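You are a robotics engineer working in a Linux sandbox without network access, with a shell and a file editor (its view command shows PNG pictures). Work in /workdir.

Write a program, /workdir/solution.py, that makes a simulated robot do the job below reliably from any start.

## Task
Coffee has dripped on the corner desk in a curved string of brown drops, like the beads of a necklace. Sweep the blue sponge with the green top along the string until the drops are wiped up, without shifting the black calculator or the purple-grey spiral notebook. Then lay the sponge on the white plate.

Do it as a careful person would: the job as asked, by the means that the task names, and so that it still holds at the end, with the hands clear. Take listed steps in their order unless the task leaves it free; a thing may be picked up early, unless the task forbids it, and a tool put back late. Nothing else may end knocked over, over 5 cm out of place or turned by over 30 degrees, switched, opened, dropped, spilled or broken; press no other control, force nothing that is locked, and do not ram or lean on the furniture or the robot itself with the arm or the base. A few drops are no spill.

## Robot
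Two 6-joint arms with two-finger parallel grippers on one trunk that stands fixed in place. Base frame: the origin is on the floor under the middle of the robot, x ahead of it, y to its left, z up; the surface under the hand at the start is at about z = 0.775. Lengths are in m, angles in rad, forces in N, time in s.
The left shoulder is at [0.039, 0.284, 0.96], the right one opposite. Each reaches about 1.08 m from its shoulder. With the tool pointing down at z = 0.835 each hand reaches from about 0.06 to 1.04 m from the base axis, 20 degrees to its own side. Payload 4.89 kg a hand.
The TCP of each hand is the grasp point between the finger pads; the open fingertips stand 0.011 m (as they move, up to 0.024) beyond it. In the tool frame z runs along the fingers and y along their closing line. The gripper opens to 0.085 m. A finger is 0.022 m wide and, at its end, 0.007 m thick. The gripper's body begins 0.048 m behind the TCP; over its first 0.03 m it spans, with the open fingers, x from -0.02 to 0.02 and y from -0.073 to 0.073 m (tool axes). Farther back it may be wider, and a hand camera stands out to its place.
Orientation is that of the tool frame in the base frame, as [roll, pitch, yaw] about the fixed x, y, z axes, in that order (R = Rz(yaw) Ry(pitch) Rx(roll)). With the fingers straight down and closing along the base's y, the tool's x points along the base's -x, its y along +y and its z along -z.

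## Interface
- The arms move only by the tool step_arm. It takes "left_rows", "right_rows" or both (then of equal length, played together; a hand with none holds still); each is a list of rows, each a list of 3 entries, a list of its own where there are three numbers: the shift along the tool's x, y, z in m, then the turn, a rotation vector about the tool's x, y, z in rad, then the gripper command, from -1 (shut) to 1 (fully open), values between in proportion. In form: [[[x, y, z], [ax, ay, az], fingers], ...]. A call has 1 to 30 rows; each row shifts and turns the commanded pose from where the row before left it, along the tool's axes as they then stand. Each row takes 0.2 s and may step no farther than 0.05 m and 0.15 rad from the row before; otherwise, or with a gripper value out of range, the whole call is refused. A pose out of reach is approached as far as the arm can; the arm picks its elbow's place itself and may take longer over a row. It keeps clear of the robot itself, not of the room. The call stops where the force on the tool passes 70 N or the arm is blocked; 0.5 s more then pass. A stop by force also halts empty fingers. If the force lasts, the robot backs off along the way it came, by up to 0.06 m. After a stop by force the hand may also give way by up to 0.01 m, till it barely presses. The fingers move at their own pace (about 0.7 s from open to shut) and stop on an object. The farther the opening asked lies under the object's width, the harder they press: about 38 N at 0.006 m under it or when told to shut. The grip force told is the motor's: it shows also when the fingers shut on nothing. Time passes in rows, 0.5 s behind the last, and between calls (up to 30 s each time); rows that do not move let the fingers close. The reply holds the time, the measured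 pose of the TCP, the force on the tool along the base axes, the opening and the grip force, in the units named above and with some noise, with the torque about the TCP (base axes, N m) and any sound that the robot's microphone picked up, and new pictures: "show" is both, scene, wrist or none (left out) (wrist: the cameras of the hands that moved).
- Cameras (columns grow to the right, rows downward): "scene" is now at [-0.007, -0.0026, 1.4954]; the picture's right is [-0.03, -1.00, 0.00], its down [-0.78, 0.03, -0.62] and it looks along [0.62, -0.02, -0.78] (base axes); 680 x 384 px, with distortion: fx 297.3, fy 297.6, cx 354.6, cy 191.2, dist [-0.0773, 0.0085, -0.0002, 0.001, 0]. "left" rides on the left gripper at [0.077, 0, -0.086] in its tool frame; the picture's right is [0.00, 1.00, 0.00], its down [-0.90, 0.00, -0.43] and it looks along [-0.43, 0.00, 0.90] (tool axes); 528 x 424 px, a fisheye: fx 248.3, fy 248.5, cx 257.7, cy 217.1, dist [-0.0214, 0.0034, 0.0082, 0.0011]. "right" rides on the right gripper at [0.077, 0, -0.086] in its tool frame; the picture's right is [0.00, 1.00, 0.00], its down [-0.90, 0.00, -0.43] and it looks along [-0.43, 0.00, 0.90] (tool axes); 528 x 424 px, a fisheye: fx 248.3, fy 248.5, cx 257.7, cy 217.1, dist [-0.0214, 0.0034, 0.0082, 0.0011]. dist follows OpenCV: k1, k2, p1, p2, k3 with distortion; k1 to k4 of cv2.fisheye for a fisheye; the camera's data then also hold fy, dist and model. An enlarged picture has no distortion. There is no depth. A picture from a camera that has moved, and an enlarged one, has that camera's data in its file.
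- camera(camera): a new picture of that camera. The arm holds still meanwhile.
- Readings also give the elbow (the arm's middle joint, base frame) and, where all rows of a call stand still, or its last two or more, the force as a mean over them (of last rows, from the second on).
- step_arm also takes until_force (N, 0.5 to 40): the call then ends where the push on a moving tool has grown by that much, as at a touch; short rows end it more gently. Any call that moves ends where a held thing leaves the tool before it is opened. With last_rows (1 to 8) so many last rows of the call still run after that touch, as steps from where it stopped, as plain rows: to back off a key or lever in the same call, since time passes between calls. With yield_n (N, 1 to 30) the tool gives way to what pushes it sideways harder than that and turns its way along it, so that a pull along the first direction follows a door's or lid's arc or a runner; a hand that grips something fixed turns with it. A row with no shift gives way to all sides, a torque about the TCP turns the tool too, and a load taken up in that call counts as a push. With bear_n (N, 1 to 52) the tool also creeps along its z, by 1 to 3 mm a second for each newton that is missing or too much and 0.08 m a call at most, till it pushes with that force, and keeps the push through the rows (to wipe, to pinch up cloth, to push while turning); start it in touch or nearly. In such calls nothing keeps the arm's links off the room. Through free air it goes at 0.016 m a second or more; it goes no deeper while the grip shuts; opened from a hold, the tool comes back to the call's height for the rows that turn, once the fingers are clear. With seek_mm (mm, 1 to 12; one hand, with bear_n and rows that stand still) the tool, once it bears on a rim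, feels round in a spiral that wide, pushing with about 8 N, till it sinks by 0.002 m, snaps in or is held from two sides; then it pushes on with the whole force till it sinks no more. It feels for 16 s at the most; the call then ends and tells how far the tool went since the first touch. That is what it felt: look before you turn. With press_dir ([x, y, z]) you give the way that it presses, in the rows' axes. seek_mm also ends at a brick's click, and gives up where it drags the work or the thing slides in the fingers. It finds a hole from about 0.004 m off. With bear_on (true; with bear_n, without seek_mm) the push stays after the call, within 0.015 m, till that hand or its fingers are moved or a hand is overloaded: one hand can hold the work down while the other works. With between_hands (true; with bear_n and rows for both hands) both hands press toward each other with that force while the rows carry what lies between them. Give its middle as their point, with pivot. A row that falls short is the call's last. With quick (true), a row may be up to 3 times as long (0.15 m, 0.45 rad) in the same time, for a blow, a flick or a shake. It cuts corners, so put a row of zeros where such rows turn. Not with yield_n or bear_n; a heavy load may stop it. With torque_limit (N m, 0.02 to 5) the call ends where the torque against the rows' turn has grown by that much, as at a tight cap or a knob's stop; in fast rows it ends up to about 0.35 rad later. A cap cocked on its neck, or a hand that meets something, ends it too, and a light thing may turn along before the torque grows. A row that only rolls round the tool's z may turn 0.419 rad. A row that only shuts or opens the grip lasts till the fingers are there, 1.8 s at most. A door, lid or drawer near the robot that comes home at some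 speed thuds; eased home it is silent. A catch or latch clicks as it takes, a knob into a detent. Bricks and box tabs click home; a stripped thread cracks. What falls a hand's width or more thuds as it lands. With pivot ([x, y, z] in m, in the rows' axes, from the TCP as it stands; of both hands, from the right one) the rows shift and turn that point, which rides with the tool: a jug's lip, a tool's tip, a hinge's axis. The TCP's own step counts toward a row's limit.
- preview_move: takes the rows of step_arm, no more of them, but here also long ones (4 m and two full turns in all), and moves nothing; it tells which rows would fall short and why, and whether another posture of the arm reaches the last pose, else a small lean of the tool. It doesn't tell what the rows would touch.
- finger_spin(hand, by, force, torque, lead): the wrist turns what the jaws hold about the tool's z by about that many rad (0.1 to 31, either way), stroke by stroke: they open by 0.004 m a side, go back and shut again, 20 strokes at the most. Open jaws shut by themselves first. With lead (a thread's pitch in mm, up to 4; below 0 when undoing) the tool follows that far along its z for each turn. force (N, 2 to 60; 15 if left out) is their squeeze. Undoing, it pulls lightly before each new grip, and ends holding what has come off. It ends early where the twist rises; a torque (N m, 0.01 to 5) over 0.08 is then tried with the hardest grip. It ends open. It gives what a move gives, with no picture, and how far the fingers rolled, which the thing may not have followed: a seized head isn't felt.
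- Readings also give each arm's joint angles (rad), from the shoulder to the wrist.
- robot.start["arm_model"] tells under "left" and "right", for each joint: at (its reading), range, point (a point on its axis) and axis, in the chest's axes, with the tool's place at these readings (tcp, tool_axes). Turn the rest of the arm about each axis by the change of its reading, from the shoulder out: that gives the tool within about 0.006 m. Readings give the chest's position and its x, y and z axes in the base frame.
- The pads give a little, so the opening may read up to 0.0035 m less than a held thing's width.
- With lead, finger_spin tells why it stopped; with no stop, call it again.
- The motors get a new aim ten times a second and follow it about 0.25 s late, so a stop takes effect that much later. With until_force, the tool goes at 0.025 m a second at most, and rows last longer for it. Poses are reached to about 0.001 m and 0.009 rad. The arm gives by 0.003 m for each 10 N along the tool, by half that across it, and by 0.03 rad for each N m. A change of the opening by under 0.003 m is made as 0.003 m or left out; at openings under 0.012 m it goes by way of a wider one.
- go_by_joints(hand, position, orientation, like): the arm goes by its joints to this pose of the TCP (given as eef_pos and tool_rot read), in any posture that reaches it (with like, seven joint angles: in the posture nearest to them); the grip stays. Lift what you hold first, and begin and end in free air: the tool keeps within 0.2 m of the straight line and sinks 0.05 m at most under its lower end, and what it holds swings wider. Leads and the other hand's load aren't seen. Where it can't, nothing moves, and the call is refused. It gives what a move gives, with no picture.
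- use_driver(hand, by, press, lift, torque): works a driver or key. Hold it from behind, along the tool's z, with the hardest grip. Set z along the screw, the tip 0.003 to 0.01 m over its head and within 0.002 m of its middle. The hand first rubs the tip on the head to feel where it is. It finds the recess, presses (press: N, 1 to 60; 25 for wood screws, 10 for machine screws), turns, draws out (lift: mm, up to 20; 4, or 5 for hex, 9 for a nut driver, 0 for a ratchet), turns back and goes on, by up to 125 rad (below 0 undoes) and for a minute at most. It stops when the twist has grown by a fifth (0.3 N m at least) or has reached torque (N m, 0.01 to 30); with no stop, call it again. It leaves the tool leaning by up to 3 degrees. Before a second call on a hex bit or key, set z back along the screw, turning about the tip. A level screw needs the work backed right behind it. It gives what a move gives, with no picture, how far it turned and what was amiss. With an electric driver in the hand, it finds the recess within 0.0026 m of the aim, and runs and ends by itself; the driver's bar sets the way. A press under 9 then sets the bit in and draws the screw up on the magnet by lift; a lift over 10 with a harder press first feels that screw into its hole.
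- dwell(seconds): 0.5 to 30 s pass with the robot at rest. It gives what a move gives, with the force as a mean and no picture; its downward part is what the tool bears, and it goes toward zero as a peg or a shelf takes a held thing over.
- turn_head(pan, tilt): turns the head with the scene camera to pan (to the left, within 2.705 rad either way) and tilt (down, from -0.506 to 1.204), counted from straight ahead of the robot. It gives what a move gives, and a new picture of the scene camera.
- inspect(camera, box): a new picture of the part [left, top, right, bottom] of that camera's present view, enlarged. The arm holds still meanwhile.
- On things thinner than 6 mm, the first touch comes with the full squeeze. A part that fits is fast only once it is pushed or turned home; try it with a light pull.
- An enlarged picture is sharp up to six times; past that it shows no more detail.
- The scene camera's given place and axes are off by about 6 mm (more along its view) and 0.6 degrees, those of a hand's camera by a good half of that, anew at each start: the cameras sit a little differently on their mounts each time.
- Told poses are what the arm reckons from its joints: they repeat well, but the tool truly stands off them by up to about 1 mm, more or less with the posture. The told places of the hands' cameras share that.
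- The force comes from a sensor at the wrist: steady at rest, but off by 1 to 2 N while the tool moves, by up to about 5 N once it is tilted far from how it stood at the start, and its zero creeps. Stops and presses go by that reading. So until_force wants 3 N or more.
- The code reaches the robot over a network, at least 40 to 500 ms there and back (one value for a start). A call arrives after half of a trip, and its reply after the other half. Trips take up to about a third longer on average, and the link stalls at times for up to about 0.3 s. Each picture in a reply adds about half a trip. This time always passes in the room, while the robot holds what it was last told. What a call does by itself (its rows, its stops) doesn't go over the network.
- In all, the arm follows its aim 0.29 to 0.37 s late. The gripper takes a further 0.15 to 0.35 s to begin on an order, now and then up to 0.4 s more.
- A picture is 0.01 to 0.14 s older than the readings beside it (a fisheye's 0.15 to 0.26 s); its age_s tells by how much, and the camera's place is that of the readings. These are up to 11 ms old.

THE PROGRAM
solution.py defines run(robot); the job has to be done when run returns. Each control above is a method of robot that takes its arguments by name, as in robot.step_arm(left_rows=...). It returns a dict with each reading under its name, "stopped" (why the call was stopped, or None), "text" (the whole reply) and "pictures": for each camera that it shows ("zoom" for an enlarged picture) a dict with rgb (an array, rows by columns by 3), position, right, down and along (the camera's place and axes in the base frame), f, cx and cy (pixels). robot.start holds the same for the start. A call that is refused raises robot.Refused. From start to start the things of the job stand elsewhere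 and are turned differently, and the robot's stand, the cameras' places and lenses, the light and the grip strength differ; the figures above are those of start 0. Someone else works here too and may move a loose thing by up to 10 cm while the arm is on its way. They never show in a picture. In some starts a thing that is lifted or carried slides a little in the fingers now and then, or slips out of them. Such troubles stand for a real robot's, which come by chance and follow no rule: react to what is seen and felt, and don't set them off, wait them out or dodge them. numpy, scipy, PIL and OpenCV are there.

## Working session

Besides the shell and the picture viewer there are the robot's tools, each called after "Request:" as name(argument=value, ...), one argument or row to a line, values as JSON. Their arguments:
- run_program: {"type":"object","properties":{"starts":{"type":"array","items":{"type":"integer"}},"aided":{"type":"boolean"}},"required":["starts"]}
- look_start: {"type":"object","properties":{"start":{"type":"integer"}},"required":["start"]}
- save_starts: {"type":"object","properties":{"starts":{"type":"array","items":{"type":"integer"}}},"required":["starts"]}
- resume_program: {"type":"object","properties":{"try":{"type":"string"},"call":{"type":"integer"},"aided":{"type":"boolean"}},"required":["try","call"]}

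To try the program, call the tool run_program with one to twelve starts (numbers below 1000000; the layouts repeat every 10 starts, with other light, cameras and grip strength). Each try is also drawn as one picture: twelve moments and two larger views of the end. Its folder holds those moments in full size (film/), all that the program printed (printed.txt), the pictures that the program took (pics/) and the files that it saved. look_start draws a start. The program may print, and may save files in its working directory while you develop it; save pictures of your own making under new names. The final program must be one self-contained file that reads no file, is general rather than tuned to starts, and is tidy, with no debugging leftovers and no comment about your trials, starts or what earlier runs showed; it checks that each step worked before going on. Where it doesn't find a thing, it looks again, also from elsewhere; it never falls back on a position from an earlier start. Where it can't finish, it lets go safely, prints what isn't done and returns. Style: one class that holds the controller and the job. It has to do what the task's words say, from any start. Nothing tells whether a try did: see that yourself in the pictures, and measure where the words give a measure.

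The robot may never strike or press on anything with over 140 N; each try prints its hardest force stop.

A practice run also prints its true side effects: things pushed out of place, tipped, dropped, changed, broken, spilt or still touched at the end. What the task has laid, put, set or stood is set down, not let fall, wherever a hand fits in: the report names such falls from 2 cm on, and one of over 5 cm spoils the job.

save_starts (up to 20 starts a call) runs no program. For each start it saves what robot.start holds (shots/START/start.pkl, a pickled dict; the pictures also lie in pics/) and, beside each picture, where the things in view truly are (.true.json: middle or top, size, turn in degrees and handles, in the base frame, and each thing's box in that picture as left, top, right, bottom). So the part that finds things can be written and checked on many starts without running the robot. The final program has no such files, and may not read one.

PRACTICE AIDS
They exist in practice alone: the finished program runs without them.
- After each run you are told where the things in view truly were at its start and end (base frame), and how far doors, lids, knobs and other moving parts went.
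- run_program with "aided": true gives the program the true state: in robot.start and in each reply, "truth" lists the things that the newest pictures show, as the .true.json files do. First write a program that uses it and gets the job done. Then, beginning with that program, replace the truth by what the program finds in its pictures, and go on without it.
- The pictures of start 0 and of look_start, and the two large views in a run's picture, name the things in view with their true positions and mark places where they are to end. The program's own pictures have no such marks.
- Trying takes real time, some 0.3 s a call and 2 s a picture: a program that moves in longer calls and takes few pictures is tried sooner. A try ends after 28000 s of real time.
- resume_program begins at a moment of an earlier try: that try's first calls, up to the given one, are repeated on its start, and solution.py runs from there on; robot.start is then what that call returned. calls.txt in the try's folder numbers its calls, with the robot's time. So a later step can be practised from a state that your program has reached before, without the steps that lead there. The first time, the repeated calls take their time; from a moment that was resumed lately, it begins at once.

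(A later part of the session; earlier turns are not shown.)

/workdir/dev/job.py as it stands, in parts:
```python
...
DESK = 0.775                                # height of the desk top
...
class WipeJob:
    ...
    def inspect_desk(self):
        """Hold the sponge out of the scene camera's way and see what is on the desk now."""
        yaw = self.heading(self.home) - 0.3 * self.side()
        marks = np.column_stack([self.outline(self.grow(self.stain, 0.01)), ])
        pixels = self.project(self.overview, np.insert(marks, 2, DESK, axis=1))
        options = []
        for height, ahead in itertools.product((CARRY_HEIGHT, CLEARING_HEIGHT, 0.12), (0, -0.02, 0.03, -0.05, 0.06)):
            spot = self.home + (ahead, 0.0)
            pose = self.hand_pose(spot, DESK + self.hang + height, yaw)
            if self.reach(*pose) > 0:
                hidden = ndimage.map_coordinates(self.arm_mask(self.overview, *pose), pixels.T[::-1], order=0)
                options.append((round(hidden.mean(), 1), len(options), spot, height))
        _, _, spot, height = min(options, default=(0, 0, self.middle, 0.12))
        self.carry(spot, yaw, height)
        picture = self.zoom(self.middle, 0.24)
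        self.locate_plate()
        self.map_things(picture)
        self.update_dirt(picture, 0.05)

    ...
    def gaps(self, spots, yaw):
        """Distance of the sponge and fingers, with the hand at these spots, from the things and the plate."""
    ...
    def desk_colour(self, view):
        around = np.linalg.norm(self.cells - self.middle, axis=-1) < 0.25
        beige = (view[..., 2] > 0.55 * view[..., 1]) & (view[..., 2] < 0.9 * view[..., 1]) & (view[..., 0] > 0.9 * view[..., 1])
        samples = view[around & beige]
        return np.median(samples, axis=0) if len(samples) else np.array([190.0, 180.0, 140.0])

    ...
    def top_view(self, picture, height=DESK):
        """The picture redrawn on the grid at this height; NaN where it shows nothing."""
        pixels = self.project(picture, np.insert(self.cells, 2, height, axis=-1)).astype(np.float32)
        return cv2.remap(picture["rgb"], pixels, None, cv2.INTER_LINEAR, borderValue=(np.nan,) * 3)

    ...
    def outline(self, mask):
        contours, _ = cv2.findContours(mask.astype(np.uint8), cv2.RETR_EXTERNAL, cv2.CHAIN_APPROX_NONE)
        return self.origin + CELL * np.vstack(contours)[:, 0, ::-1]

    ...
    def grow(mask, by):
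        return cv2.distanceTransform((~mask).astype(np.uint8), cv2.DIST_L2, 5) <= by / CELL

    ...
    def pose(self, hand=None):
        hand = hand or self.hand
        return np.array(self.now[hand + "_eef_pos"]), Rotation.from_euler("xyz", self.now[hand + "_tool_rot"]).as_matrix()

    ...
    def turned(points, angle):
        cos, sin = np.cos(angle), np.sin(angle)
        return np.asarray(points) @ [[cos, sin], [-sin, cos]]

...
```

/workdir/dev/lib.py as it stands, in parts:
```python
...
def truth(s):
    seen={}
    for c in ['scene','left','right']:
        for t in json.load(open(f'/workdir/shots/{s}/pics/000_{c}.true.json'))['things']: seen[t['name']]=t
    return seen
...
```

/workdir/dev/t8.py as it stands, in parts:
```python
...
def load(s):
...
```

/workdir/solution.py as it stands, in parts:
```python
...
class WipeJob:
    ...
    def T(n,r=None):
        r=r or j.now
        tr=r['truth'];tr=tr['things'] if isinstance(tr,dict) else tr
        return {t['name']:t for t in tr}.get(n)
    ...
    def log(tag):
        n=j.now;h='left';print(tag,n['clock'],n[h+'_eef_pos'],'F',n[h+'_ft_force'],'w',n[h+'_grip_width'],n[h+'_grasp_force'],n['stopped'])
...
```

```bash
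cd /workdir; sed -n 252,480p dev/job.py
```

```text
        """Measure where the sponge sits in the fingers, and insist on a sound hold."""
        held = self.gauge(underside)
        if held is None or self.now[self.hand + "_grasp_force"] < 1.5:
            raise Retry("the sponge is out of the fingers")
        self.held = held
        if np.any(np.abs(held) > (0.025, 0.012, 0.45)):
            raise Retry("the sponge has slid in the fingers")
        if underside == DESK and not -0.016 < self.pose()[0][2] - DESK - self.hang < 0.005:
            raise Retry("the sponge sits too high or too low in the fingers")

    def release(self):
        """Open the fingers and draw them straight back."""
        self.set_fingers(OPEN)
        self.held = None
        place, axes = self.pose()
        if place[2] < DESK + 0.12:
            self.move((place - 0.1 * axes[:, 2], axes), step=0.02)

    def let_go(self):
        """Set the sponge down if it is still held, on the plate's floor or clear of all things."""
        if self.held is not None and self.now[self.hand + "_grasp_force"] >= 1.5:
            place, axes = self.pose()
            if place[2] - self.hang > DESK + 0.015:
                spots = [place[:2], self.home, *self.stations()]
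                free = [spot for spot in spots if min(self.gaps(spot, self.yaw)) > 0.02]
                if self.plate and np.linalg.norm(place[:2] - self.plate[0]) < 0.03:
                    free = spots
                self.move((np.append((free or spots)[0], place[2]), axes), step=0.025)
            place = self.pose()[0]
            self.move((np.append(place[:2], min(place[2], DESK + GRIP_HEIGHT)), axes), step=0.005, until_force=4)
        self.release()

    def support(self, spot):
        """Height of what a sponge at this spot lies on."""
        on_plate = self.plate and np.linalg.norm(spot - self.plate[0]) < self.plate[1]
        return DESK + (PLATE_FLOOR if on_plate else 0.0)

    # ---------------------------------------------------------------- planning

    def plan_grasp(self, middle, direction, base):
        """Choose the plainest grasp that is within reach and has room for the fingers."""
        heading = self.heading(middle)
        along = heading + (direction - heading + np.pi / 2) % np.pi - np.pi / 2
        pads = np.array(list(itertools.product((-0.02, 0.0, 0.012), (-0.052, -0.04, 0.04, 0.052))))
        options = []
        for lean, cant, twist, shift in itertools.product((0.3, 0.4, 0.5), (0, -0.08, 0.08, -0.15, 0.15, -0.22, 0.22),
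                                                          (0, -0.15, 0.15, -0.27, 0.27), (0, -0.012, 0.012)):
            yaw = along + twist
            axes = self.frame(yaw, lean, cant)
            spot = middle + self.turned((shift, 0.0), along) - 0.012 * axes[:2, 2]
            place = np.append(spot, base + GRIP_HEIGHT + 0.02 * abs(cant))
            if min(self.reach(p, axes) for p in (place, place - 0.1 * axes[:, 2], place + 0.04 * UP)) > 0:
                crowding = max(0.0, 0.006 - self.sample(self.room, spot + self.turned(pads, yaw)).min())
                cost = 5 * lean + 10 * abs(cant) + 9 * abs(twist) + 60 * abs(shift) + 150 * min(crowding, 0.012)
                options.append((cost, len(options), yaw, (lean, cant), place, axes))
        if not options:
            raise Unfinished("the sponge is out of reach")
        _, _, self.yaw, self.tilt, place, axes = min(options)
        return place, axes

    def stations(self):
        """Evenly spaced points along the string, starting at the end away from the plate."""
        points = self.cells[self.stain]
        count = max(2, round(len(points) * CELL ** 2 / 0.0012))
        beads = [points[np.linalg.norm(points - points.mean(0), axis=1).argmax()]]
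        while len(beads) < count:
            beads.append(points[cdist(points, beads).min(1).argmax()])
        beads = kmeans2(points, np.array(beads), minit="matrix")[0]
        apart = cdist(beads, beads)
        chains = [[first] for first in range(count)]
        for chain in chains:
            while len(chain) < count:
                chain.append(min(set(range(count)) - set(chain), key=apart[chain[-1]].__getitem__))
        line = beads[min(chains, key=lambda chain: apart[chain[:-1], chain[1:]].sum())]
        if self.plate and np.diff(np.linalg.norm(line[[0, -1]] - self.plate[0], axis=1))[0] > 0:
            line = line[::-1]
        for end, inner in ((0, 1), (-1, -2)):
            line[end] += 0.01 * (line[end] - line[inner]) / np.linalg.norm(line[end] - line[inner])
        run = np.r_[0, np.cumsum(np.linalg.norm(np.diff(line, axis=0), axis=1))]
        even = np.linspace(0, run[-1], int(run[-1] / 0.008) + 2)
        return np.column_stack([np.interp(even, run, line[:, k]) for k in (0, 1)])

    def plan_sweep(self):
        """The smoothest run of (x, y, yaw) that covers the dirt and keeps off the things around it."""
        stations = self.stations()
        dirt = self.outline(self.dirt)
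        nearest = cdist(dirt, stations).argmin(1)
        steps = np.arange(-10, 11)
        shifts = 0.004 * np.stack(np.meshgrid(steps, steps, indexing="ij"), -1)
        yaws = self.heading(self.middle) + 0.14 * steps
        jump = 0.5 * (steps[:, None] - steps) ** 2
        totals, best = [], np.zeros((len(steps),) * 3)
        for n, station in enumerate(stations):
            cost = np.array([self.sweep_cost(station + shifts, yaw, dirt[nearest == n]) for yaw in yaws])
            cost += (shifts ** 2).sum(-1) / 0.02 ** 2 + 0.004 * steps[:, None, None] ** 2
            totals.append(best + cost)
            best = totals[-1]
            for _ in range(3):
                best = np.moveaxis((best[..., None, :] + jump).min(-1), -1, 0)
        path, onward = [], 0.0
        for station, total in zip(stations[::-1], totals[::-1]):
            a, i, j = np.unravel_index(np.argmin(total + onward), total.shape)
            path.append((*(station + shifts[i, j]), yaws[a]))
            onward = jump[a][:, None, None] + jump[i][:, None] + jump[j]
        path = ndimage.convolve1d(np.array(path[::-1]), [0.25, 0.5, 0.25], axis=0, mode="nearest")
        safe = [self.gaps(step[:2], step[2])[0] > SAFE_GAP - 0.002 for step in path]
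        runs, count = ndimage.label(safe)
        if count == 0:
            raise Unfinished("there is no room for the sponge on the drops")
        return path[runs == 1 + np.bincount(runs)[1:].argmax()]

    def sweep_cost(self, spots, yaw, dirt):
        """How ill the hand at these spots covers the dirt, spares the things and suits the arm."""
        gap, plate_gap = self.gaps(spots, yaw)
        reach = self.reach(*self.hand_pose(spots, DESK + self.hang, yaw))
        cost = 1e4 * ((gap < SAFE_GAP) | (plate_gap < -0.012) | (reach < 0))
        cost += (np.maximum(0.02 - gap, 0) / 0.003) ** 2 + (np.maximum(0.008 - plate_gap, 0) / 0.004) ** 2
        cost += (np.maximum(0.015 - reach, 0) / 0.008) ** 2
        if len(dirt):
            local = self.turned(self.turned(dirt - spots[..., None, :], -yaw) - self.held[:2], -self.held[2])
            waist = 0.005 * np.exp(-(local[..., 0] / 0.025) ** 2)
            depth = np.minimum(SPONGE_LENGTH / 2 - np.abs(local[..., 0]), SPONGE_WIDTH / 2 - waist - np.abs(local[..., 1]))
            cost += (np.clip(0.008 + 0.002 * self.rounds - depth.min(-1), 0, 0.04) / 0.002) ** 2
        return cost

    def gaps(self, spots, yaw):
        """Distance of the sponge and fingers, with the hand at these spots, from the things and the plate."""
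        corners = np.array([(1, 1), (1, -1), (-1, -1), (-1, 1)]) * (SPONGE_LENGTH / 2 + 0.001, SPONGE_WIDTH / 2)
        rim = np.linspace(corners, np.roll(corners, 1, axis=0), 10, endpoint=False).reshape(-1, 2)
        fingers = list(itertools.product((-0.02, -0.005, 0.01), (-0.036, 0.0, 0.036)))
        shape = np.vstack([self.held[:2] + self.turned(rim, self.held[2]), fingers])
        points = np.asarray(spots)[..., None, :] + self.turned(shape, yaw)
        gap = self.sample(self.room, points).min(-1)
        if self.plate is None:
            return gap, np.ones_like(gap)
        return gap, np.linalg.norm(points - self.plate[0], axis=-1).min(-1) - self.plate[1]

    def view_pose(self, target, yaw, height):
        """The pose within reach whose camera looks most steeply at the target from that height."""
        for back, lean in itertools.product(np.arange(0.02, 0.4, 0.01), (0.0, 0.1, 0.2, 0.3, 0.5)):
            axes = self.frame(yaw, lean)
            place = np.append(target - self.turned((back, 0.0), yaw), DESK + height) - axes @ HAND_CAMERA
            if abs(np.arctan2(back, height) - lean - 0.15) < 0.2 and self.reach(place, axes) > 0.012:
                return place, axes
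        raise Unfinished("the hand cannot get a view of the desk")

    # ---------------------------------------------------------------- finding things

    def search_sponge(self):
        """Middle and direction of the sponge, from whichever view first shows all of its top."""
        def pictures():
            yield self.shoot(self.hand)
            yield self.zoom(self.middle, 0.42)
            self.fly(self.lookout)
            yield self.shoot(self.hand)
            self.park(self.hand)
            wide = self.zoom(self.middle, 0.5)
            self.fly(self.lookout)
            yield wide

        for picture in pictures():
            sponge = self.find_sponge(picture)
            if sponge:
                return self.find_sponge(picture, self.support(sponge[0])) or sponge
        raise Unfinished("the sponge was not found")

    def find_sponge(self, picture, base=DESK):
        """Middle and direction of a green top of the sponge's size, or None."""
        top, under = (self.green(self.top_view(picture, base + SPONGE_HEIGHT - depth)) for depth in (0.0, 0.006))
        for blob in self.blobs(ndimage.binary_fill_holes(top & under), 0.003):
            middle, (length, width), angle = cv2.minAreaRect(self.cells[blob].astype(np.float32))
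            if length < width:
                length, width, angle = width, length, angle + 90
            if (abs(length - SPONGE_LENGTH) < 0.012 and abs(width - SPONGE_WIDTH) < 0.01
                    and blob.sum() * CELL ** 2 > 0.85 * length * width):
                return np.array(middle), np.radians(angle)
        return None

    def gauge(self, underside):
        """The sponge's middle (ahead of the TCP, to its left) and twist, from its blue end face; or None."""
        view = self.top_view(self.shoot(self.hand), underside)
        local = self.turned(self.cells - self.pose()[0][:2], -self.yaw)
        near = (np.abs(local[..., 0] + 0.035) < 0.06) & (np.abs(local[..., 1]) < 0.07)
        faces = self.blobs(self.blue(view) & near, 3e-4)
        if not faces or not self.green(view)[np.linalg.norm(local, axis=-1) < 0.02].any():
            return None
        face = local[faces[0]]
        across = np.linalg.eigh(np.cov(face.T))[1][:, 1]
        twist = np.arctan(-across[0] / across[1])
        face = self.turned(face, -twist)
        end = np.percentile(face[:, 0], 3)
        left = np.mean(np.percentile(face[face[:, 0] < end + 0.008, 1], (2, 98)))
        return np.append(self.turned((end + SPONGE_LENGTH / 2, left), twist), twist)

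    def find_drops(self, view):
        """The largest group of small brown patches that lie amid pale desk."""
        red, green, _ = np.moveaxis(view, -1, 0)
        brown = self.brown(view)
        drops = np.zeros_like(brown)
        for blob in self.blobs(ndimage.binary_fill_holes(brown), 1e-4):
            ring = self.grow(blob, 0.012) & ~self.grow(blob, 0.006) & ~brown
            pale = (green > 1.6 * np.nanmedian(green[blob])) & (green > 0.8 * red)
            if blob.sum() * CELL ** 2 < 0.02 and ring.any() and pale[ring].mean() > 0.7:
                drops |= blob
        return max((group & drops for group in self.blobs(self.grow(drops, 0.035), 0)), key=np.sum, default=drops)

    def update_dirt(self, picture, faintest):
        """Mark what is browner than the desk around it, wherever the picture shows the string."""
        view = self.top_view(picture)
        zone = self.grow(self.stain, 0.006)
        seen = np.isfinite(view[..., 0]) & (self.room > 0.004) & ~self.grow(self.green(view) | self.blue(view), 0.006)
        if self.plate:
            rim = self.recast(picture, self.cells, height=DESK + PLATE_RIM)
            seen &= np.linalg.norm(rim - self.plate[0], axis=-1) > self.plate[1] + 0.003
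        tint = np.log((view[..., 0] + 5) / (view[..., 2] + 5))
        brown = self.brown(view) & seen
        excess = self.average(tint, seen, 0.002) - self.average(tint, seen & ~zone & ~self.grow(brown, 0.005), 0.012)
        found = (seen & zone & (excess > faintest)) | (brown & self.grow(self.stain, 0.025))
        found = sum(self.blobs(found, 2e-5), np.zeros_like(found))
        self.stain |= found & brown
        self.dirt = found | (self.dirt & ~seen & (self.rounds == 0))

    def locate_plate(self):
        """Find the plate anew: near its last place, anywhere on the desk, then from the hand."""
        near = self.plate[0] if self.plate else self.middle
        for look in (lambda: self.zoom(near, 0.22), lambda: self.zoom(self.middle, 0.5), lambda: self.shoot(self.hand)):
            plate = self.find_plate(look())
            if plate:
                self.plate = plate
```

```bash
cd /workdir; sed -n 474,525p dev/job.py; wc dev/job.py
```

```text
    def locate_plate(self):
        """Find the plate anew: near its last place, anywhere on the desk, then from the hand."""
        near = self.plate[0] if self.plate else self.middle
        for look in (lambda: self.zoom(near, 0.22), lambda: self.zoom(self.middle, 0.5), lambda: self.shoot(self.hand)):
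            plate = self.find_plate(look())
            if plate:
                self.plate = plate
                return
        raise Retry("the plate is not in sight")

    def find_plate(self, picture):
        """Middle and radius of the best white disc, of which a third of the rim must show; or None."""
        view = self.top_view(picture, DESK + PLATE_RIM)
        view = view / self.desk_colour(view)
        white = (view[..., 1] > 0.6) & (np.abs(view[..., 2] / view[..., 1] - 1.27) < 0.2) & (view[..., 0] < 1.1 * view[..., 1])
        level = ndimage.gaussian_filter(np.log(view[..., 2] + 0.05), 1.0)
        slope = np.nan_to_num(np.stack(np.gradient(level), -1))
        steep = np.linalg.norm(slope, axis=-1)
        edge = (steep > 0.025) & (steep >= 0.85 * ndimage.maximum_filter(steep, 3))
        points, inward = self.cells[edge], slope[edge] / steep[edge][:, None]
        keep = self.sample(white.astype(float), points + 0.006 * inward) > 0.5
        points, inward = points[keep], inward[keep]
        circles = []
        for radius in np.arange(0.075, 0.13, 0.005):
            index = (points + radius * inward - self.origin) / CELL
            votes = ndimage.gaussian_filter(np.histogram2d(*index.T, bins=GRID // 2, range=[(0, GRID)] * 2)[0], 1.5)
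            peak = np.unravel_index(votes.argmax(), votes.shape)
            circles.append((votes.max(), *(self.origin + CELL * (2 * np.array(peak) + 1)), radius))
        circle = np.array(max(circles)[1:])
        for band in (0.008, 0.004, 0.0025):
            spokes = circle[:2] - points
            lengths = np.linalg.norm(spokes, axis=1)
            on = (np.abs(lengths - circle[2]) < band) & ((spokes * inward).sum(1) > 0.95 * lengths)
            if len(np.unique(np.floor(np.arctan2(*spokes[on].T) * 36 / np.pi))) < 24:
                return None
            circle = optimize.least_squares(lambda c: np.linalg.norm(points[on] - c[:2], axis=1) - c[2], circle).x
        return circle[:2], circle[2]

    def map_things(self, picture):
        """Note what is too dark or too purple to be desk, where the picture shows it."""
        view = self.top_view(picture)
        desk = self.desk_colour(view)
        shade, cover = view / desk, self.top_view(picture, DESK + NOTEBOOK_HEIGHT) / desk
        dark = (shade[..., 1] < 0.4) & ~self.grow(self.brown(view), 0.003)
        purple = [(c[..., 2] > 1.2 * c[..., 1]) & (c[..., 0] > 1.04 * c[..., 1]) & (c[..., 1] < 0.85) for c in (shade, cover)]
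        things = dark | ndimage.binary_opening(purple[0] | purple[1], iterations=2)
        sponge = self.grow(ndimage.binary_opening(self.green(view) | self.blue(view), iterations=3), 0.008)
        things &= ~sponge & ~self.grow(self.stain & self.brown(view), 0.003)
        things = sum(self.blobs(things, 2e-4), np.zeros_like(things))
        seen = np.isfinite(shade[..., 0] + cover[..., 0])
        self.blocked = np.where(seen, things, self.blocked)
        self.room = self.distance(self.blocked)
  796  4779 42325 dev/job.py
```

```bash
cd /workdir/dev; cat > t9.py <<'E'
from t8 import *
import matplotlib
ims=[]
for s in range(20,30):
    j,D,dev=load(s);T=truth(s%10)
    p=dev('zoom0');v=j.top_view(p,DESK+0.012);d=j.desk_colour(v);c=v/d
    t=T['spiral notebook'];loc=j.turned(j.cells-np.array(t['centre'][:2]),-np.radians(t['yaw']))
    ins=(np.abs(loc)<np.array(t['size'][:2])/2-0.012).all(-1)&np.isfinite(c[...,0])
    far=(np.linalg.norm(j.cells-j.middle,axis=-1)<0.2)&np.isfinite(c[...,0])
    q=lambda a:np.round(np.percentile(a,(1,10,50,90,99)),2)
    print(s,d.round(),'b/g',q((c[...,2]/c[...,1])[ins]),'r/g',q((c[...,0]/c[...,1])[ins]),'g',q(c[...,1][ins]))
    t=T['side plate'];ins=(np.linalg.norm(j.cells-np.array(t['centre'][:2]),axis=-1)<0.09)&np.isfinite(c[...,0])
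    print('      plate     b/g',q((c[...,2]/c[...,1])[ins]),'r/g',q((c[...,0]/c[...,1])[ins]),'g',q(c[...,1][ins]))
E
sed -i '/import matplotlib/d' t9.py; python t9.py
```

```text
20 [159. 147. 117.] b/g [1.2  1.21 1.22 1.24 1.25] r/g [1.03 1.04 1.05 1.07 1.08] g [0.59 0.6  0.63 0.7  0.74]
      plate     b/g [1.15 1.16 1.17 1.19 1.2 ] r/g [0.91 0.93 0.94 0.95 0.95] g [1.45 1.54 1.62 1.65 1.67]
21 [155. 142. 113.] b/g [1.13 1.18 1.2  1.21 1.21] r/g [1.06 1.07 1.08 1.09 1.1 ] g [0.43 0.57 0.75 0.84 0.85]
      plate     b/g [1.1  1.11 1.14 1.16 1.19] r/g [0.92 0.94 0.95 0.97 0.98] g [1.4  1.46 1.54 1.57 1.58]
22 [179. 167. 128.] b/g [1.16 1.18 1.19 1.2  1.21] r/g [1.07 1.08 1.09 1.1  1.1 ] g [0.43 0.43 0.46 0.55 0.58]
      plate     b/g [1.11 1.12 1.14 1.15 1.18] r/g [0.93 0.95 0.96 0.97 0.97] g [1.13 1.19 1.26 1.29 1.32]
23 [187. 173. 136.] b/g [1.09 1.17 1.19 1.2  1.21] r/g [1.05 1.06 1.08 1.09 1.09] g [0.27 0.39 0.46 0.5  0.52]
      plate     b/g [1.11 1.12 1.14 1.16 1.18] r/g [0.92 0.94 0.96 0.97 0.98] g [1.25 1.27 1.29 1.32 1.33]
24 [179. 165. 129.] b/g [1.18 1.19 1.2  1.21 1.21] r/g [1.06 1.06 1.07 1.08 1.09] g [0.46 0.47 0.5  0.55 0.59]
      plate     b/g [1.12 1.13 1.14 1.15 1.16] r/g [0.93 0.95 0.96 0.96 0.97] g [1.21 1.27 1.32 1.36 1.39]
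25 [233. 210. 161.] b/g [1.13 1.18 1.19 1.2  1.21] r/g [1.04 1.05 1.07 1.08 1.09] g [0.43 0.51 0.63 0.66 0.67]
      plate     b/g [1.12 1.14 1.15 1.17 1.18] r/g [0.9  0.9  0.91 0.93 0.95] g [1.14 1.16 1.2  1.21 1.22]
26 [182. 168. 130.] b/g [1.17 1.18 1.19 1.2  1.21] r/g [1.08 1.08 1.09 1.1  1.11] g [0.49 0.49 0.5  0.55 0.61]
      plate     b/g [1.13 1.14 1.15 1.18 1.23] r/g [0.89 0.94 0.95 0.96 0.97] g [1.05 1.09 1.34 1.42 1.45]
27 [231. 208. 163.] b/g [1.1  1.14 1.18 1.19 1.2 ] r/g [1.07 1.08 1.09 1.11 1.13] g [0.27 0.32 0.42 0.49 0.54]
      plate     b/g [1.13 1.14 1.15 1.18 1.18] r/g [0.91 0.92 0.93 0.94 0.95] g [1.13 1.16 1.19 1.21 1.22]
28 [182. 166. 133.] b/g [1.11 1.17 1.19 1.2  1.21] r/g [1.05 1.06 1.07 1.08 1.1 ] g [0.31 0.46 0.54 0.6  0.62]
      plate     b/g [1.1  1.12 1.13 1.16 1.17] r/g [0.92 0.93 0.95 0.96 0.97] g [1.21 1.25 1.28 1.31 1.32]
29 [185. 167. 129.] b/g [1.12 1.18 1.2  1.22 1.22] r/g [1.04 1.05 1.06 1.07 1.08] g [0.38 0.51 0.55 0.68 0.71]
      plate     b/g [1.12 1.14 1.15 1.16 1.17] r/g [0.92 0.93 0.94 0.95 0.96] g [1.3  1.34 1.37 1.39 1.42]
```

```bash
cd /workdir/dev; python - <<'E'
s=open('job.py').read()
s=s.replace("""        purple = [(c[..., 2] > 1.2 * c[..., 1]) & (c[..., 0] > 1.04 * c[..., 1]) & (c[..., 1] < 0.85) for c in (shade, cover)]
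""","""        purple = [(c[..., 2] > 1.11 * c[..., 1]) & (c[..., 0] > 1.01 * c[..., 1]) & (c[..., 1] < 1.0)
                  for c in (shade, cover)]
""")
s=s.replace("marks = np.column_stack([self.outline(self.grow(self.stain, 0.01)), ])","marks = self.outline(self.grow(self.stain, 0.01))")
open('job.py','w').write(s)
E
python t8.py | grep plan
```

```text
  plan 27 1.0 [18.8 12. ] [-1.03 -0.99 -0.61 -0.61]
  plan 27 1.0 [33.9 45.2] [-1.02 -0.99 -0.46 -0.46]
  plan 27 1.0 [91.6 11.7] [-0.9  -0.87 -0.48 -0.48]
  plan 27 1.0 [68.7 37.4] [-1.01 -0.83 -0.45 -0.45]
  plan 27 1.1 [18.9 -0.2] [-1.84 -1.   -0.2   0.75]
  plan 27 1.1 [11.8  8.5] [ 0.39  0.81  0.25 -0.45]
  plan 27 1.1 [35.9 37.9] [-0.97 -0.83 -0.55 -0.55]
  plan 27 1.0 [96.1 53.6] [-1.01 -0.84 -0.45 -0.45]
  plan 27 1.1 [34.9 57.1] [-0.94 -0.91 -0.52 -0.52]
  plan 27 1.0 [20.7 67.2] [-0.99 -0.96 -0.43 -0.43]
```

View /tmp/a.png

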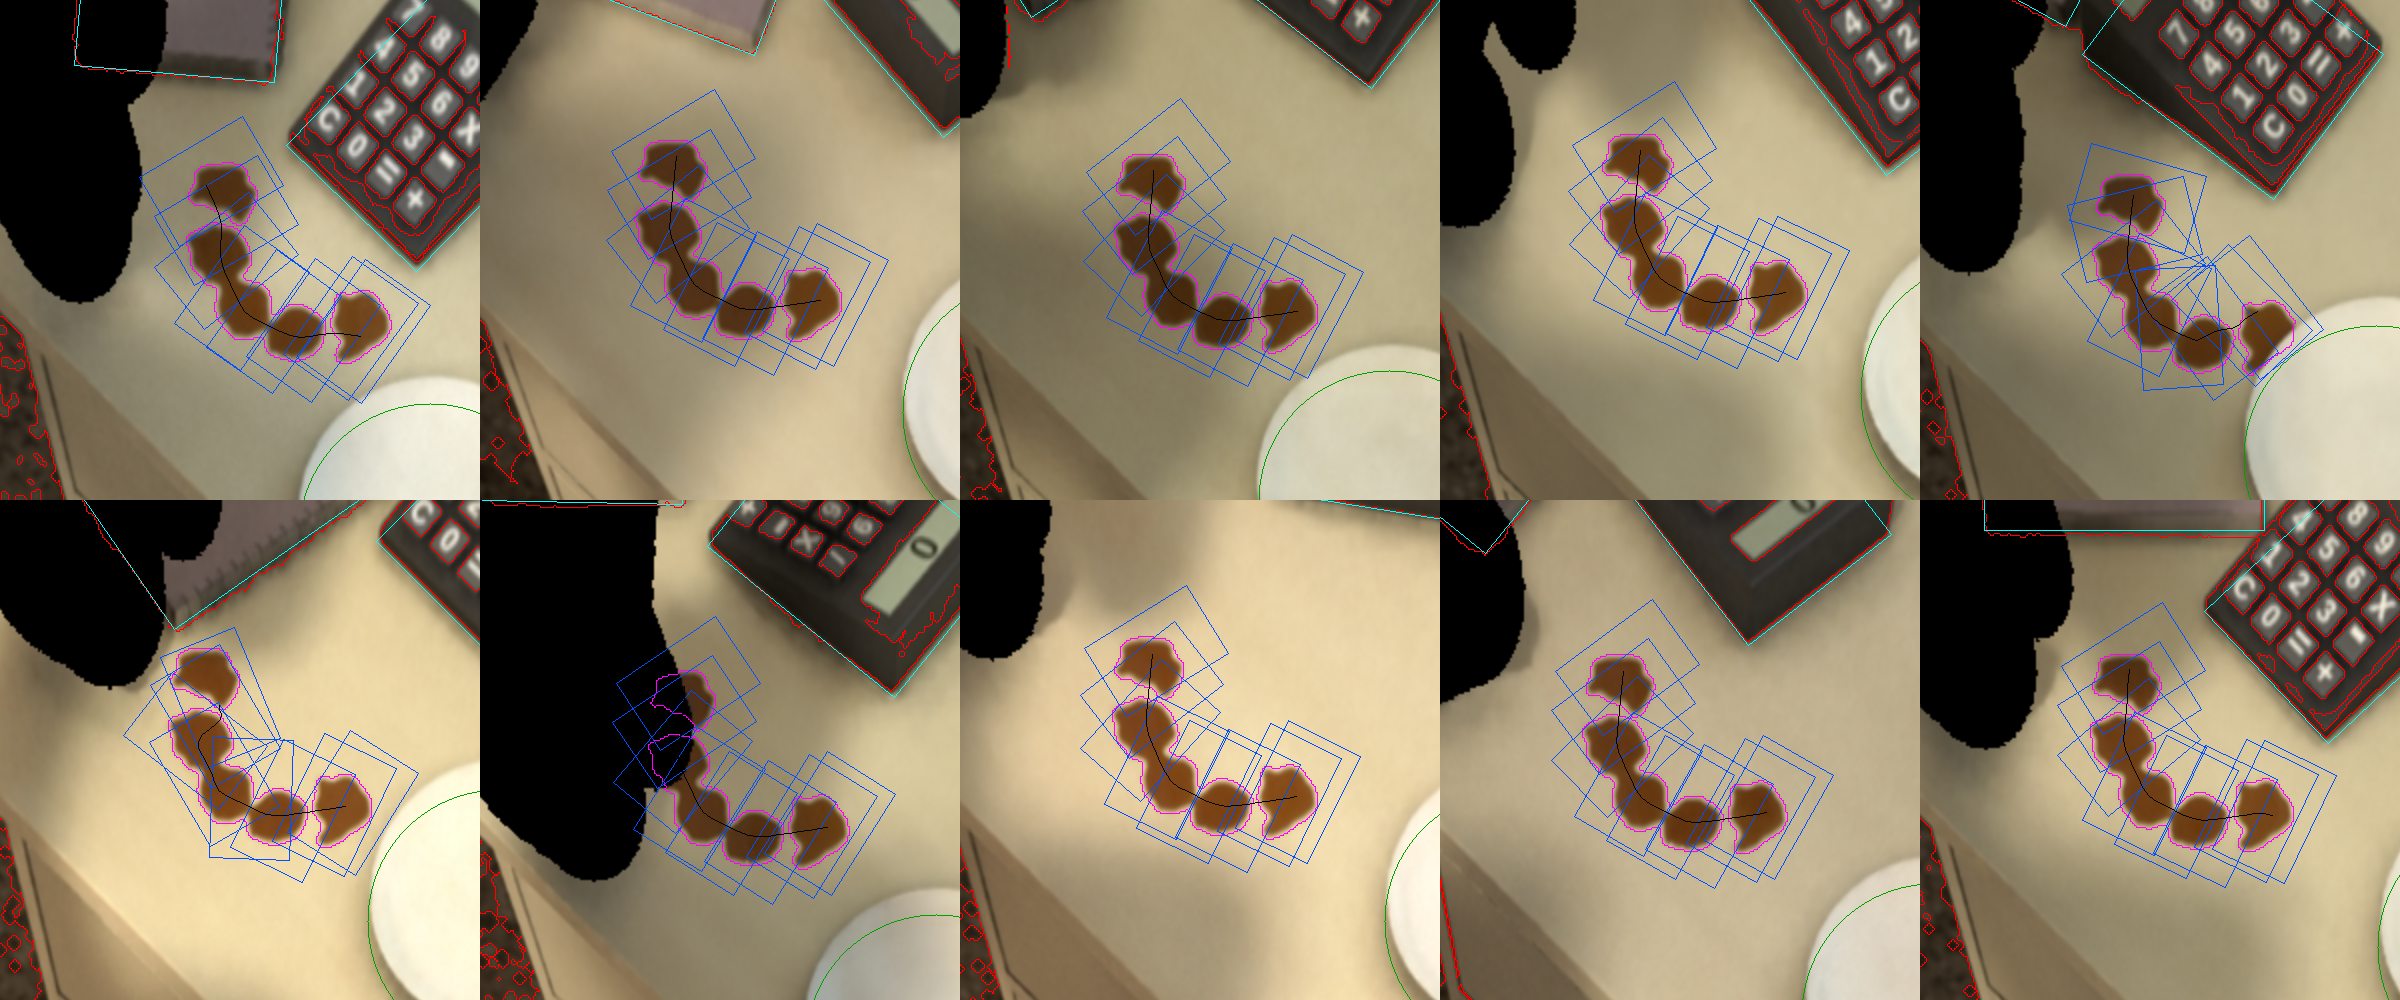

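```bash
cd /workdir/dev; cat > logger.py <<'E'


import pickle
class Logged(WipeJob):
    def __init__(self, robot):
        super().__init__(robot); self.log = []; self.keep = []
    def note(self, *a):
        self.log.append(f"[{self.now['clock']:.0f}] " + " ".join(str(np.round(x, 4).tolist()) if isinstance(x, (np.ndarray, float)) else str(x) for x in a))
    def gauge(self, u):
        g = super().gauge(u)
        self.note("gauge", g, "z", self.pose()[0][2], "F", self.now[self.hand + "_ft_force"], self.now[self.hand + "_grasp_force"], self.now[self.hand + "_grip_width"])
        return g
    def find_sponge(self, p, base=DESK):
        r = super().find_sponge(p, base); self.note("sponge", p["camera"], None if r is None else np.append(*r)); return r
    def find_plate(self, p):
        r = super().find_plate(p); self.note("plate", p["camera"], None if r is None else np.append(*r)); return r
    def plan_grasp(self, *a):
        r = super().plan_grasp(*a); self.note("grasp", r[0], self.yaw, self.tilt); return r
    def plan_sweep(self):
        r = super().plan_sweep(); self.note("plan", len(r), r[::7], np.min([self.gaps(q[:2], q[2]) for q in r], 0)); self.keep.append(("path", r, self.held)); return r
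    def update_dirt(self, p, f):
        super().update_dirt(p, f); self.note("dirt", p["camera"], int(self.dirt.sum()))
        self.keep.append(("dirt", dict(p, rgb=p["rgb"].astype(np.float16)), dict(mount=dict(self.mount), origin=self.origin, middle=self.middle, plate=self.plate, rounds=self.rounds, **{k: np.packbits(getattr(self, k)) for k in ("dirt", "stain", "blocked")})))
    def move(self, *p, **o):
        ok = super().move(*p, **o)
        h = o.get("hand") or self.hand
        if not ok or "bear_n" in o or np.linalg.norm(self.pose(h)[0] - p[-1][0]) > 0.005:
            self.note("move", ok, self.now["stopped"], self.pose(h)[0] - p[-1][0], "F", self.now[h + "_ft_force"])
        return ok

def run(robot):
    job = Logged(robot)
    try:
        job.run()
    finally:
        open("log.txt", "w").write("\n".join(job.log) + "\n")
        pickle.dump(job.keep, open("keep.pkl", "wb"))
        print("rounds", job.rounds, "t", job.now["clock"])
E
cat > build.sh <<'E'
#!/bin/bash
cd /workdir; cat dev/job.py $(for f in "$@"; do echo dev/$f.py; done) > solution.py; python -c "import ast;ast.parse(open('solution.py').read())"
E
chmod +x build.sh; ./build.sh logger
```

```text
(no output)
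```

Request:
run_program(
  starts=[30,34,35],
)

```text
start 30: the program ran to its end; ended at 102 s after 57 calls; force stops 0; side effects: none; picture: runs/005_start30/film.png
truly, at the start (base frame, m): sponge middle [0.822, 0.16, 0.791]; side plate middle [0.617, -0.109, 0.785], turned -110.0 degrees; calculator middle [0.93, -0.112, 0.793], turned -134.0 degrees; spiral notebook middle [1.071, 0.074, 0.781], turned -95.0 degrees; small frame middle [0.881, -0.342, 0.842], turned -150.0 degrees; card holder middle [0.859, -0.435, 0.8], turned -150.0 degrees; blind slat nine middle [0.856, -0.612, 1.046], turned to 50.0 degrees (shut 0.0, open 68.0); blind slat eight middle [0.856, -0.612, 1.003], turned to 50.0 degrees (shut 0.0, open 68.0); blind slat ten middle [0.856, -0.612, 1.09], turned to 50.0 degrees (shut 0.0, open 68.0); blind slat seven middle [0.856, -0.612, 0.96], turned to 50.0 degrees (shut 0.0, open 68.0); blind slat eleven middle [0.856, -0.612, 1.133], turned to 50.0 degrees (shut 0.0, open 68.0); calculator minus key middle [0.87, -0.116, 0.795], slid to -0.0 (shut 0.0, open 0.003); blind slat six middle [0.856, -0.612, 0.916], turned to 50.0 degrees (shut 0.0, open 68.0); calculator plus key middle [0.85, -0.096, 0.791], slid to -0.0 (shut 0.0, open 0.003); calculator times key middle [0.891, -0.135, 0.799], slid to -0.0 (shut 0.0, open 0.003); calculator divide key middle [0.912, -0.155, 0.803], slid to -0.0 (shut 0.0, open 0.003)
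truly, at the end (base frame, m): sponge middle [0.619, -0.109, 0.797]; side plate middle [0.617, -0.109, 0.785], turned -110.0 degrees; calculator middle [0.93, -0.112, 0.793], turned -134.0 degrees; spiral notebook middle [1.071, 0.074, 0.781], turned -95.0 degrees
truly, parts that move: blind slat nine turns from 0 (shut) to 68 (open) degrees: 50 at the start, 50 to 50 on the way, 50 at the end; blind slat eight turns from 0 (shut) to 68 (open) degrees: 50 at the start, 50 to 50 on the way, 50 at the end; blind slat ten turns from 0 (shut) to 68 (open) degrees: 50 at the start, 50 to 50 on the way, 50 at the end; blind slat seven turns from 0 (shut) to 68 (open) degrees: 50 at the start, 50 to 50 on the way, 50 at the end; blind slat eleven turns from 0 (shut) to 68 (open) degrees: 50 at the start, 50 to 50 on the way, 50 at the end; calculator minus key slides from 0 (shut) to 3 (open) mm: -0 at the start, -0 to -0 on the way, -0 at the end; blind slat six turns from 0 (shut) to 68 (open) degrees: 50 at the start, 50 to 50 on the way, 50 at the end; calculator plus key slides from 0 (shut) to 3 (open) mm: -0 at the start, -0 to -0 on the way, -0 at the end
Done: the drops are wiped up and the sponge lies on the plate.
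rounds 1 t 102.3

start 34: the program ran to its end; ended at 114 s after 58 calls; force stops 0; side effects: none; picture: runs/005_start34/film.png
truly, at the start (base frame, m): sponge middle [0.853, 0.175, 0.791]; side plate middle [0.684, -0.138, 0.785], turned -118.0 degrees; calculator middle [0.988, -0.03, 0.793], turned -37.0 degrees; spiral notebook middle [1.137, 0.11, 0.781], turned -119.0 degrees; small frame middle [0.881, -0.342, 0.842], turned -150.0 degrees
truly, at the end (base frame, m): sponge middle [0.683, -0.139, 0.797]; side plate middle [0.682, -0.138, 0.785], turned -116.0 degrees; calculator middle [0.988, -0.03, 0.793], turned -37.0 degrees; spiral notebook middle [1.137, 0.11, 0.781], turned -119.0 degrees
truly, parts that move: calculator four key slides from 0 (shut) to 3 (open) mm: -0 at the start, -0 to -0 on the way, -0 at the end; calculator one key slides from 0 (shut) to 3 (open) mm: -0 at the start, -0 to -0 on the way, -0 at the end; calculator seven key slides from 0 (shut) to 3 (open) mm: -0 at the start, -0 to -0 on the way, -0 at the end; calculator clear key slides from 0 (shut) to 3 (open) mm: -0 at the start, -0 to -0 on the way, -0 at the end; calculator five key slides from 0 (shut) to 3 (open) mm: -0 at the start, -0 to -0 on the way, -0 at the end; calculator two key slides from 0 (shut) to 3 (open) mm: -0 at the start, -0 to -0 on the way, -0 at the end; calculator eight key slides from 0 (shut) to 3 (open) mm: -0 at the start, -0 to -0 on the way, -0 at the end; calculator zero key slides from 0 (shut) to 3 (open) mm: -0 at the start, -0 to -0 on the way, -0 at the end
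Done: the drops are wiped up and the sponge lies on the plate.
rounds 1 t 113.9

start 35: the program ran to its end; ended at 116 s after 60 calls; force stops 0; side effects: none; picture: runs/005_start35/film.png
truly, at the start (base frame, m): sponge middle [0.95, 0.133, 0.791]; side plate middle [0.762, -0.176, 0.785], turned -152.0 degrees; calculator middle [1.064, -0.194, 0.793], turned -135.0 degrees; spiral notebook middle [1.104, 0.026, 0.781], turned -145.0 degrees; small frame middle [0.952, -0.342, 0.842], turned -150.0 degrees; card holder middle [0.93, -0.435, 0.8], turned -150.0 degrees; blind slat eight middle [0.927, -0.612, 1.003], turned to 50.0 degrees (shut 0.0, open 68.0); blind slat seven middle [0.927, -0.612, 0.96], turned to 50.0 degrees (shut 0.0, open 68.0); blind slat nine middle [0.927, -0.612, 1.046], turned to 50.0 degrees (shut 0.0, open 68.0); blind slat six middle [0.927, -0.612, 0.916], turned to 50.0 degrees (shut 0.0, open 68.0); blind slat ten middle [0.927, -0.612, 1.09], turned to 50.0 degrees (shut 0.0, open 68.0); blind slat five middle [0.927, -0.612, 0.873], turned to 50.0 degrees (shut 0.0, open 68.0); blind slat eleven middle [0.927, -0.612, 1.133], turned to 50.0 degrees (shut 0.0, open 68.0); blind slat four middle [0.927, -0.612, 0.83], turned to 50.0 degrees (shut 0.0, open 68.0); blind slat twelve middle [0.927, -0.612, 1.176], turned to 50.0 degrees (shut 0.0, open 68.0); calculator plus key middle [0.984, -0.176, 0.791], slid to -0.0 (shut 0.0, open 0.003)
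truly, at the end (base frame, m): sponge middle [0.763, -0.175, 0.797]; side plate middle [0.762, -0.176, 0.785], turned -152.0 degrees; calculator middle [1.064, -0.194, 0.793], turned -135.0 degrees; spiral notebook middle [1.104, 0.026, 0.781], turned -145.0 degrees
truly, parts that move: blind slat eight turns from 0 (shut) to 68 (open) degrees: 50 at the start, 50 to 50 on the way, 50 at the end; blind slat seven turns from 0 (shut) to 68 (open) degrees: 50 at the start, 50 to 50 on the way, 50 at the end; blind slat nine turns from 0 (shut) to 68 (open) degrees: 50 at the start, 50 to 50 on the way, 50 at the end; blind slat six turns from 0 (shut) to 68 (open) degrees: 50 at the start, 50 to 50 on the way, 50 at the end; blind slat ten turns from 0 (shut) to 68 (open) degrees: 50 at the start, 50 to 50 on the way, 50 at the end; blind slat five turns from 0 (shut) to 68 (open) degrees: 50 at the start, 50 to 50 on the way, 50 at the end; blind slat eleven turns from 0 (shut) to 68 (open) degrees: 50 at the start, 50 to 50 on the way, 50 at the end; blind slat four turns from 0 (shut) to 68 (open) degrees: 50 at the start, 50 to 50 on the way, 50 at the end
Done: the drops are wiped up and the sponge lies on the plate.
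rounds 1 t 116.0
```

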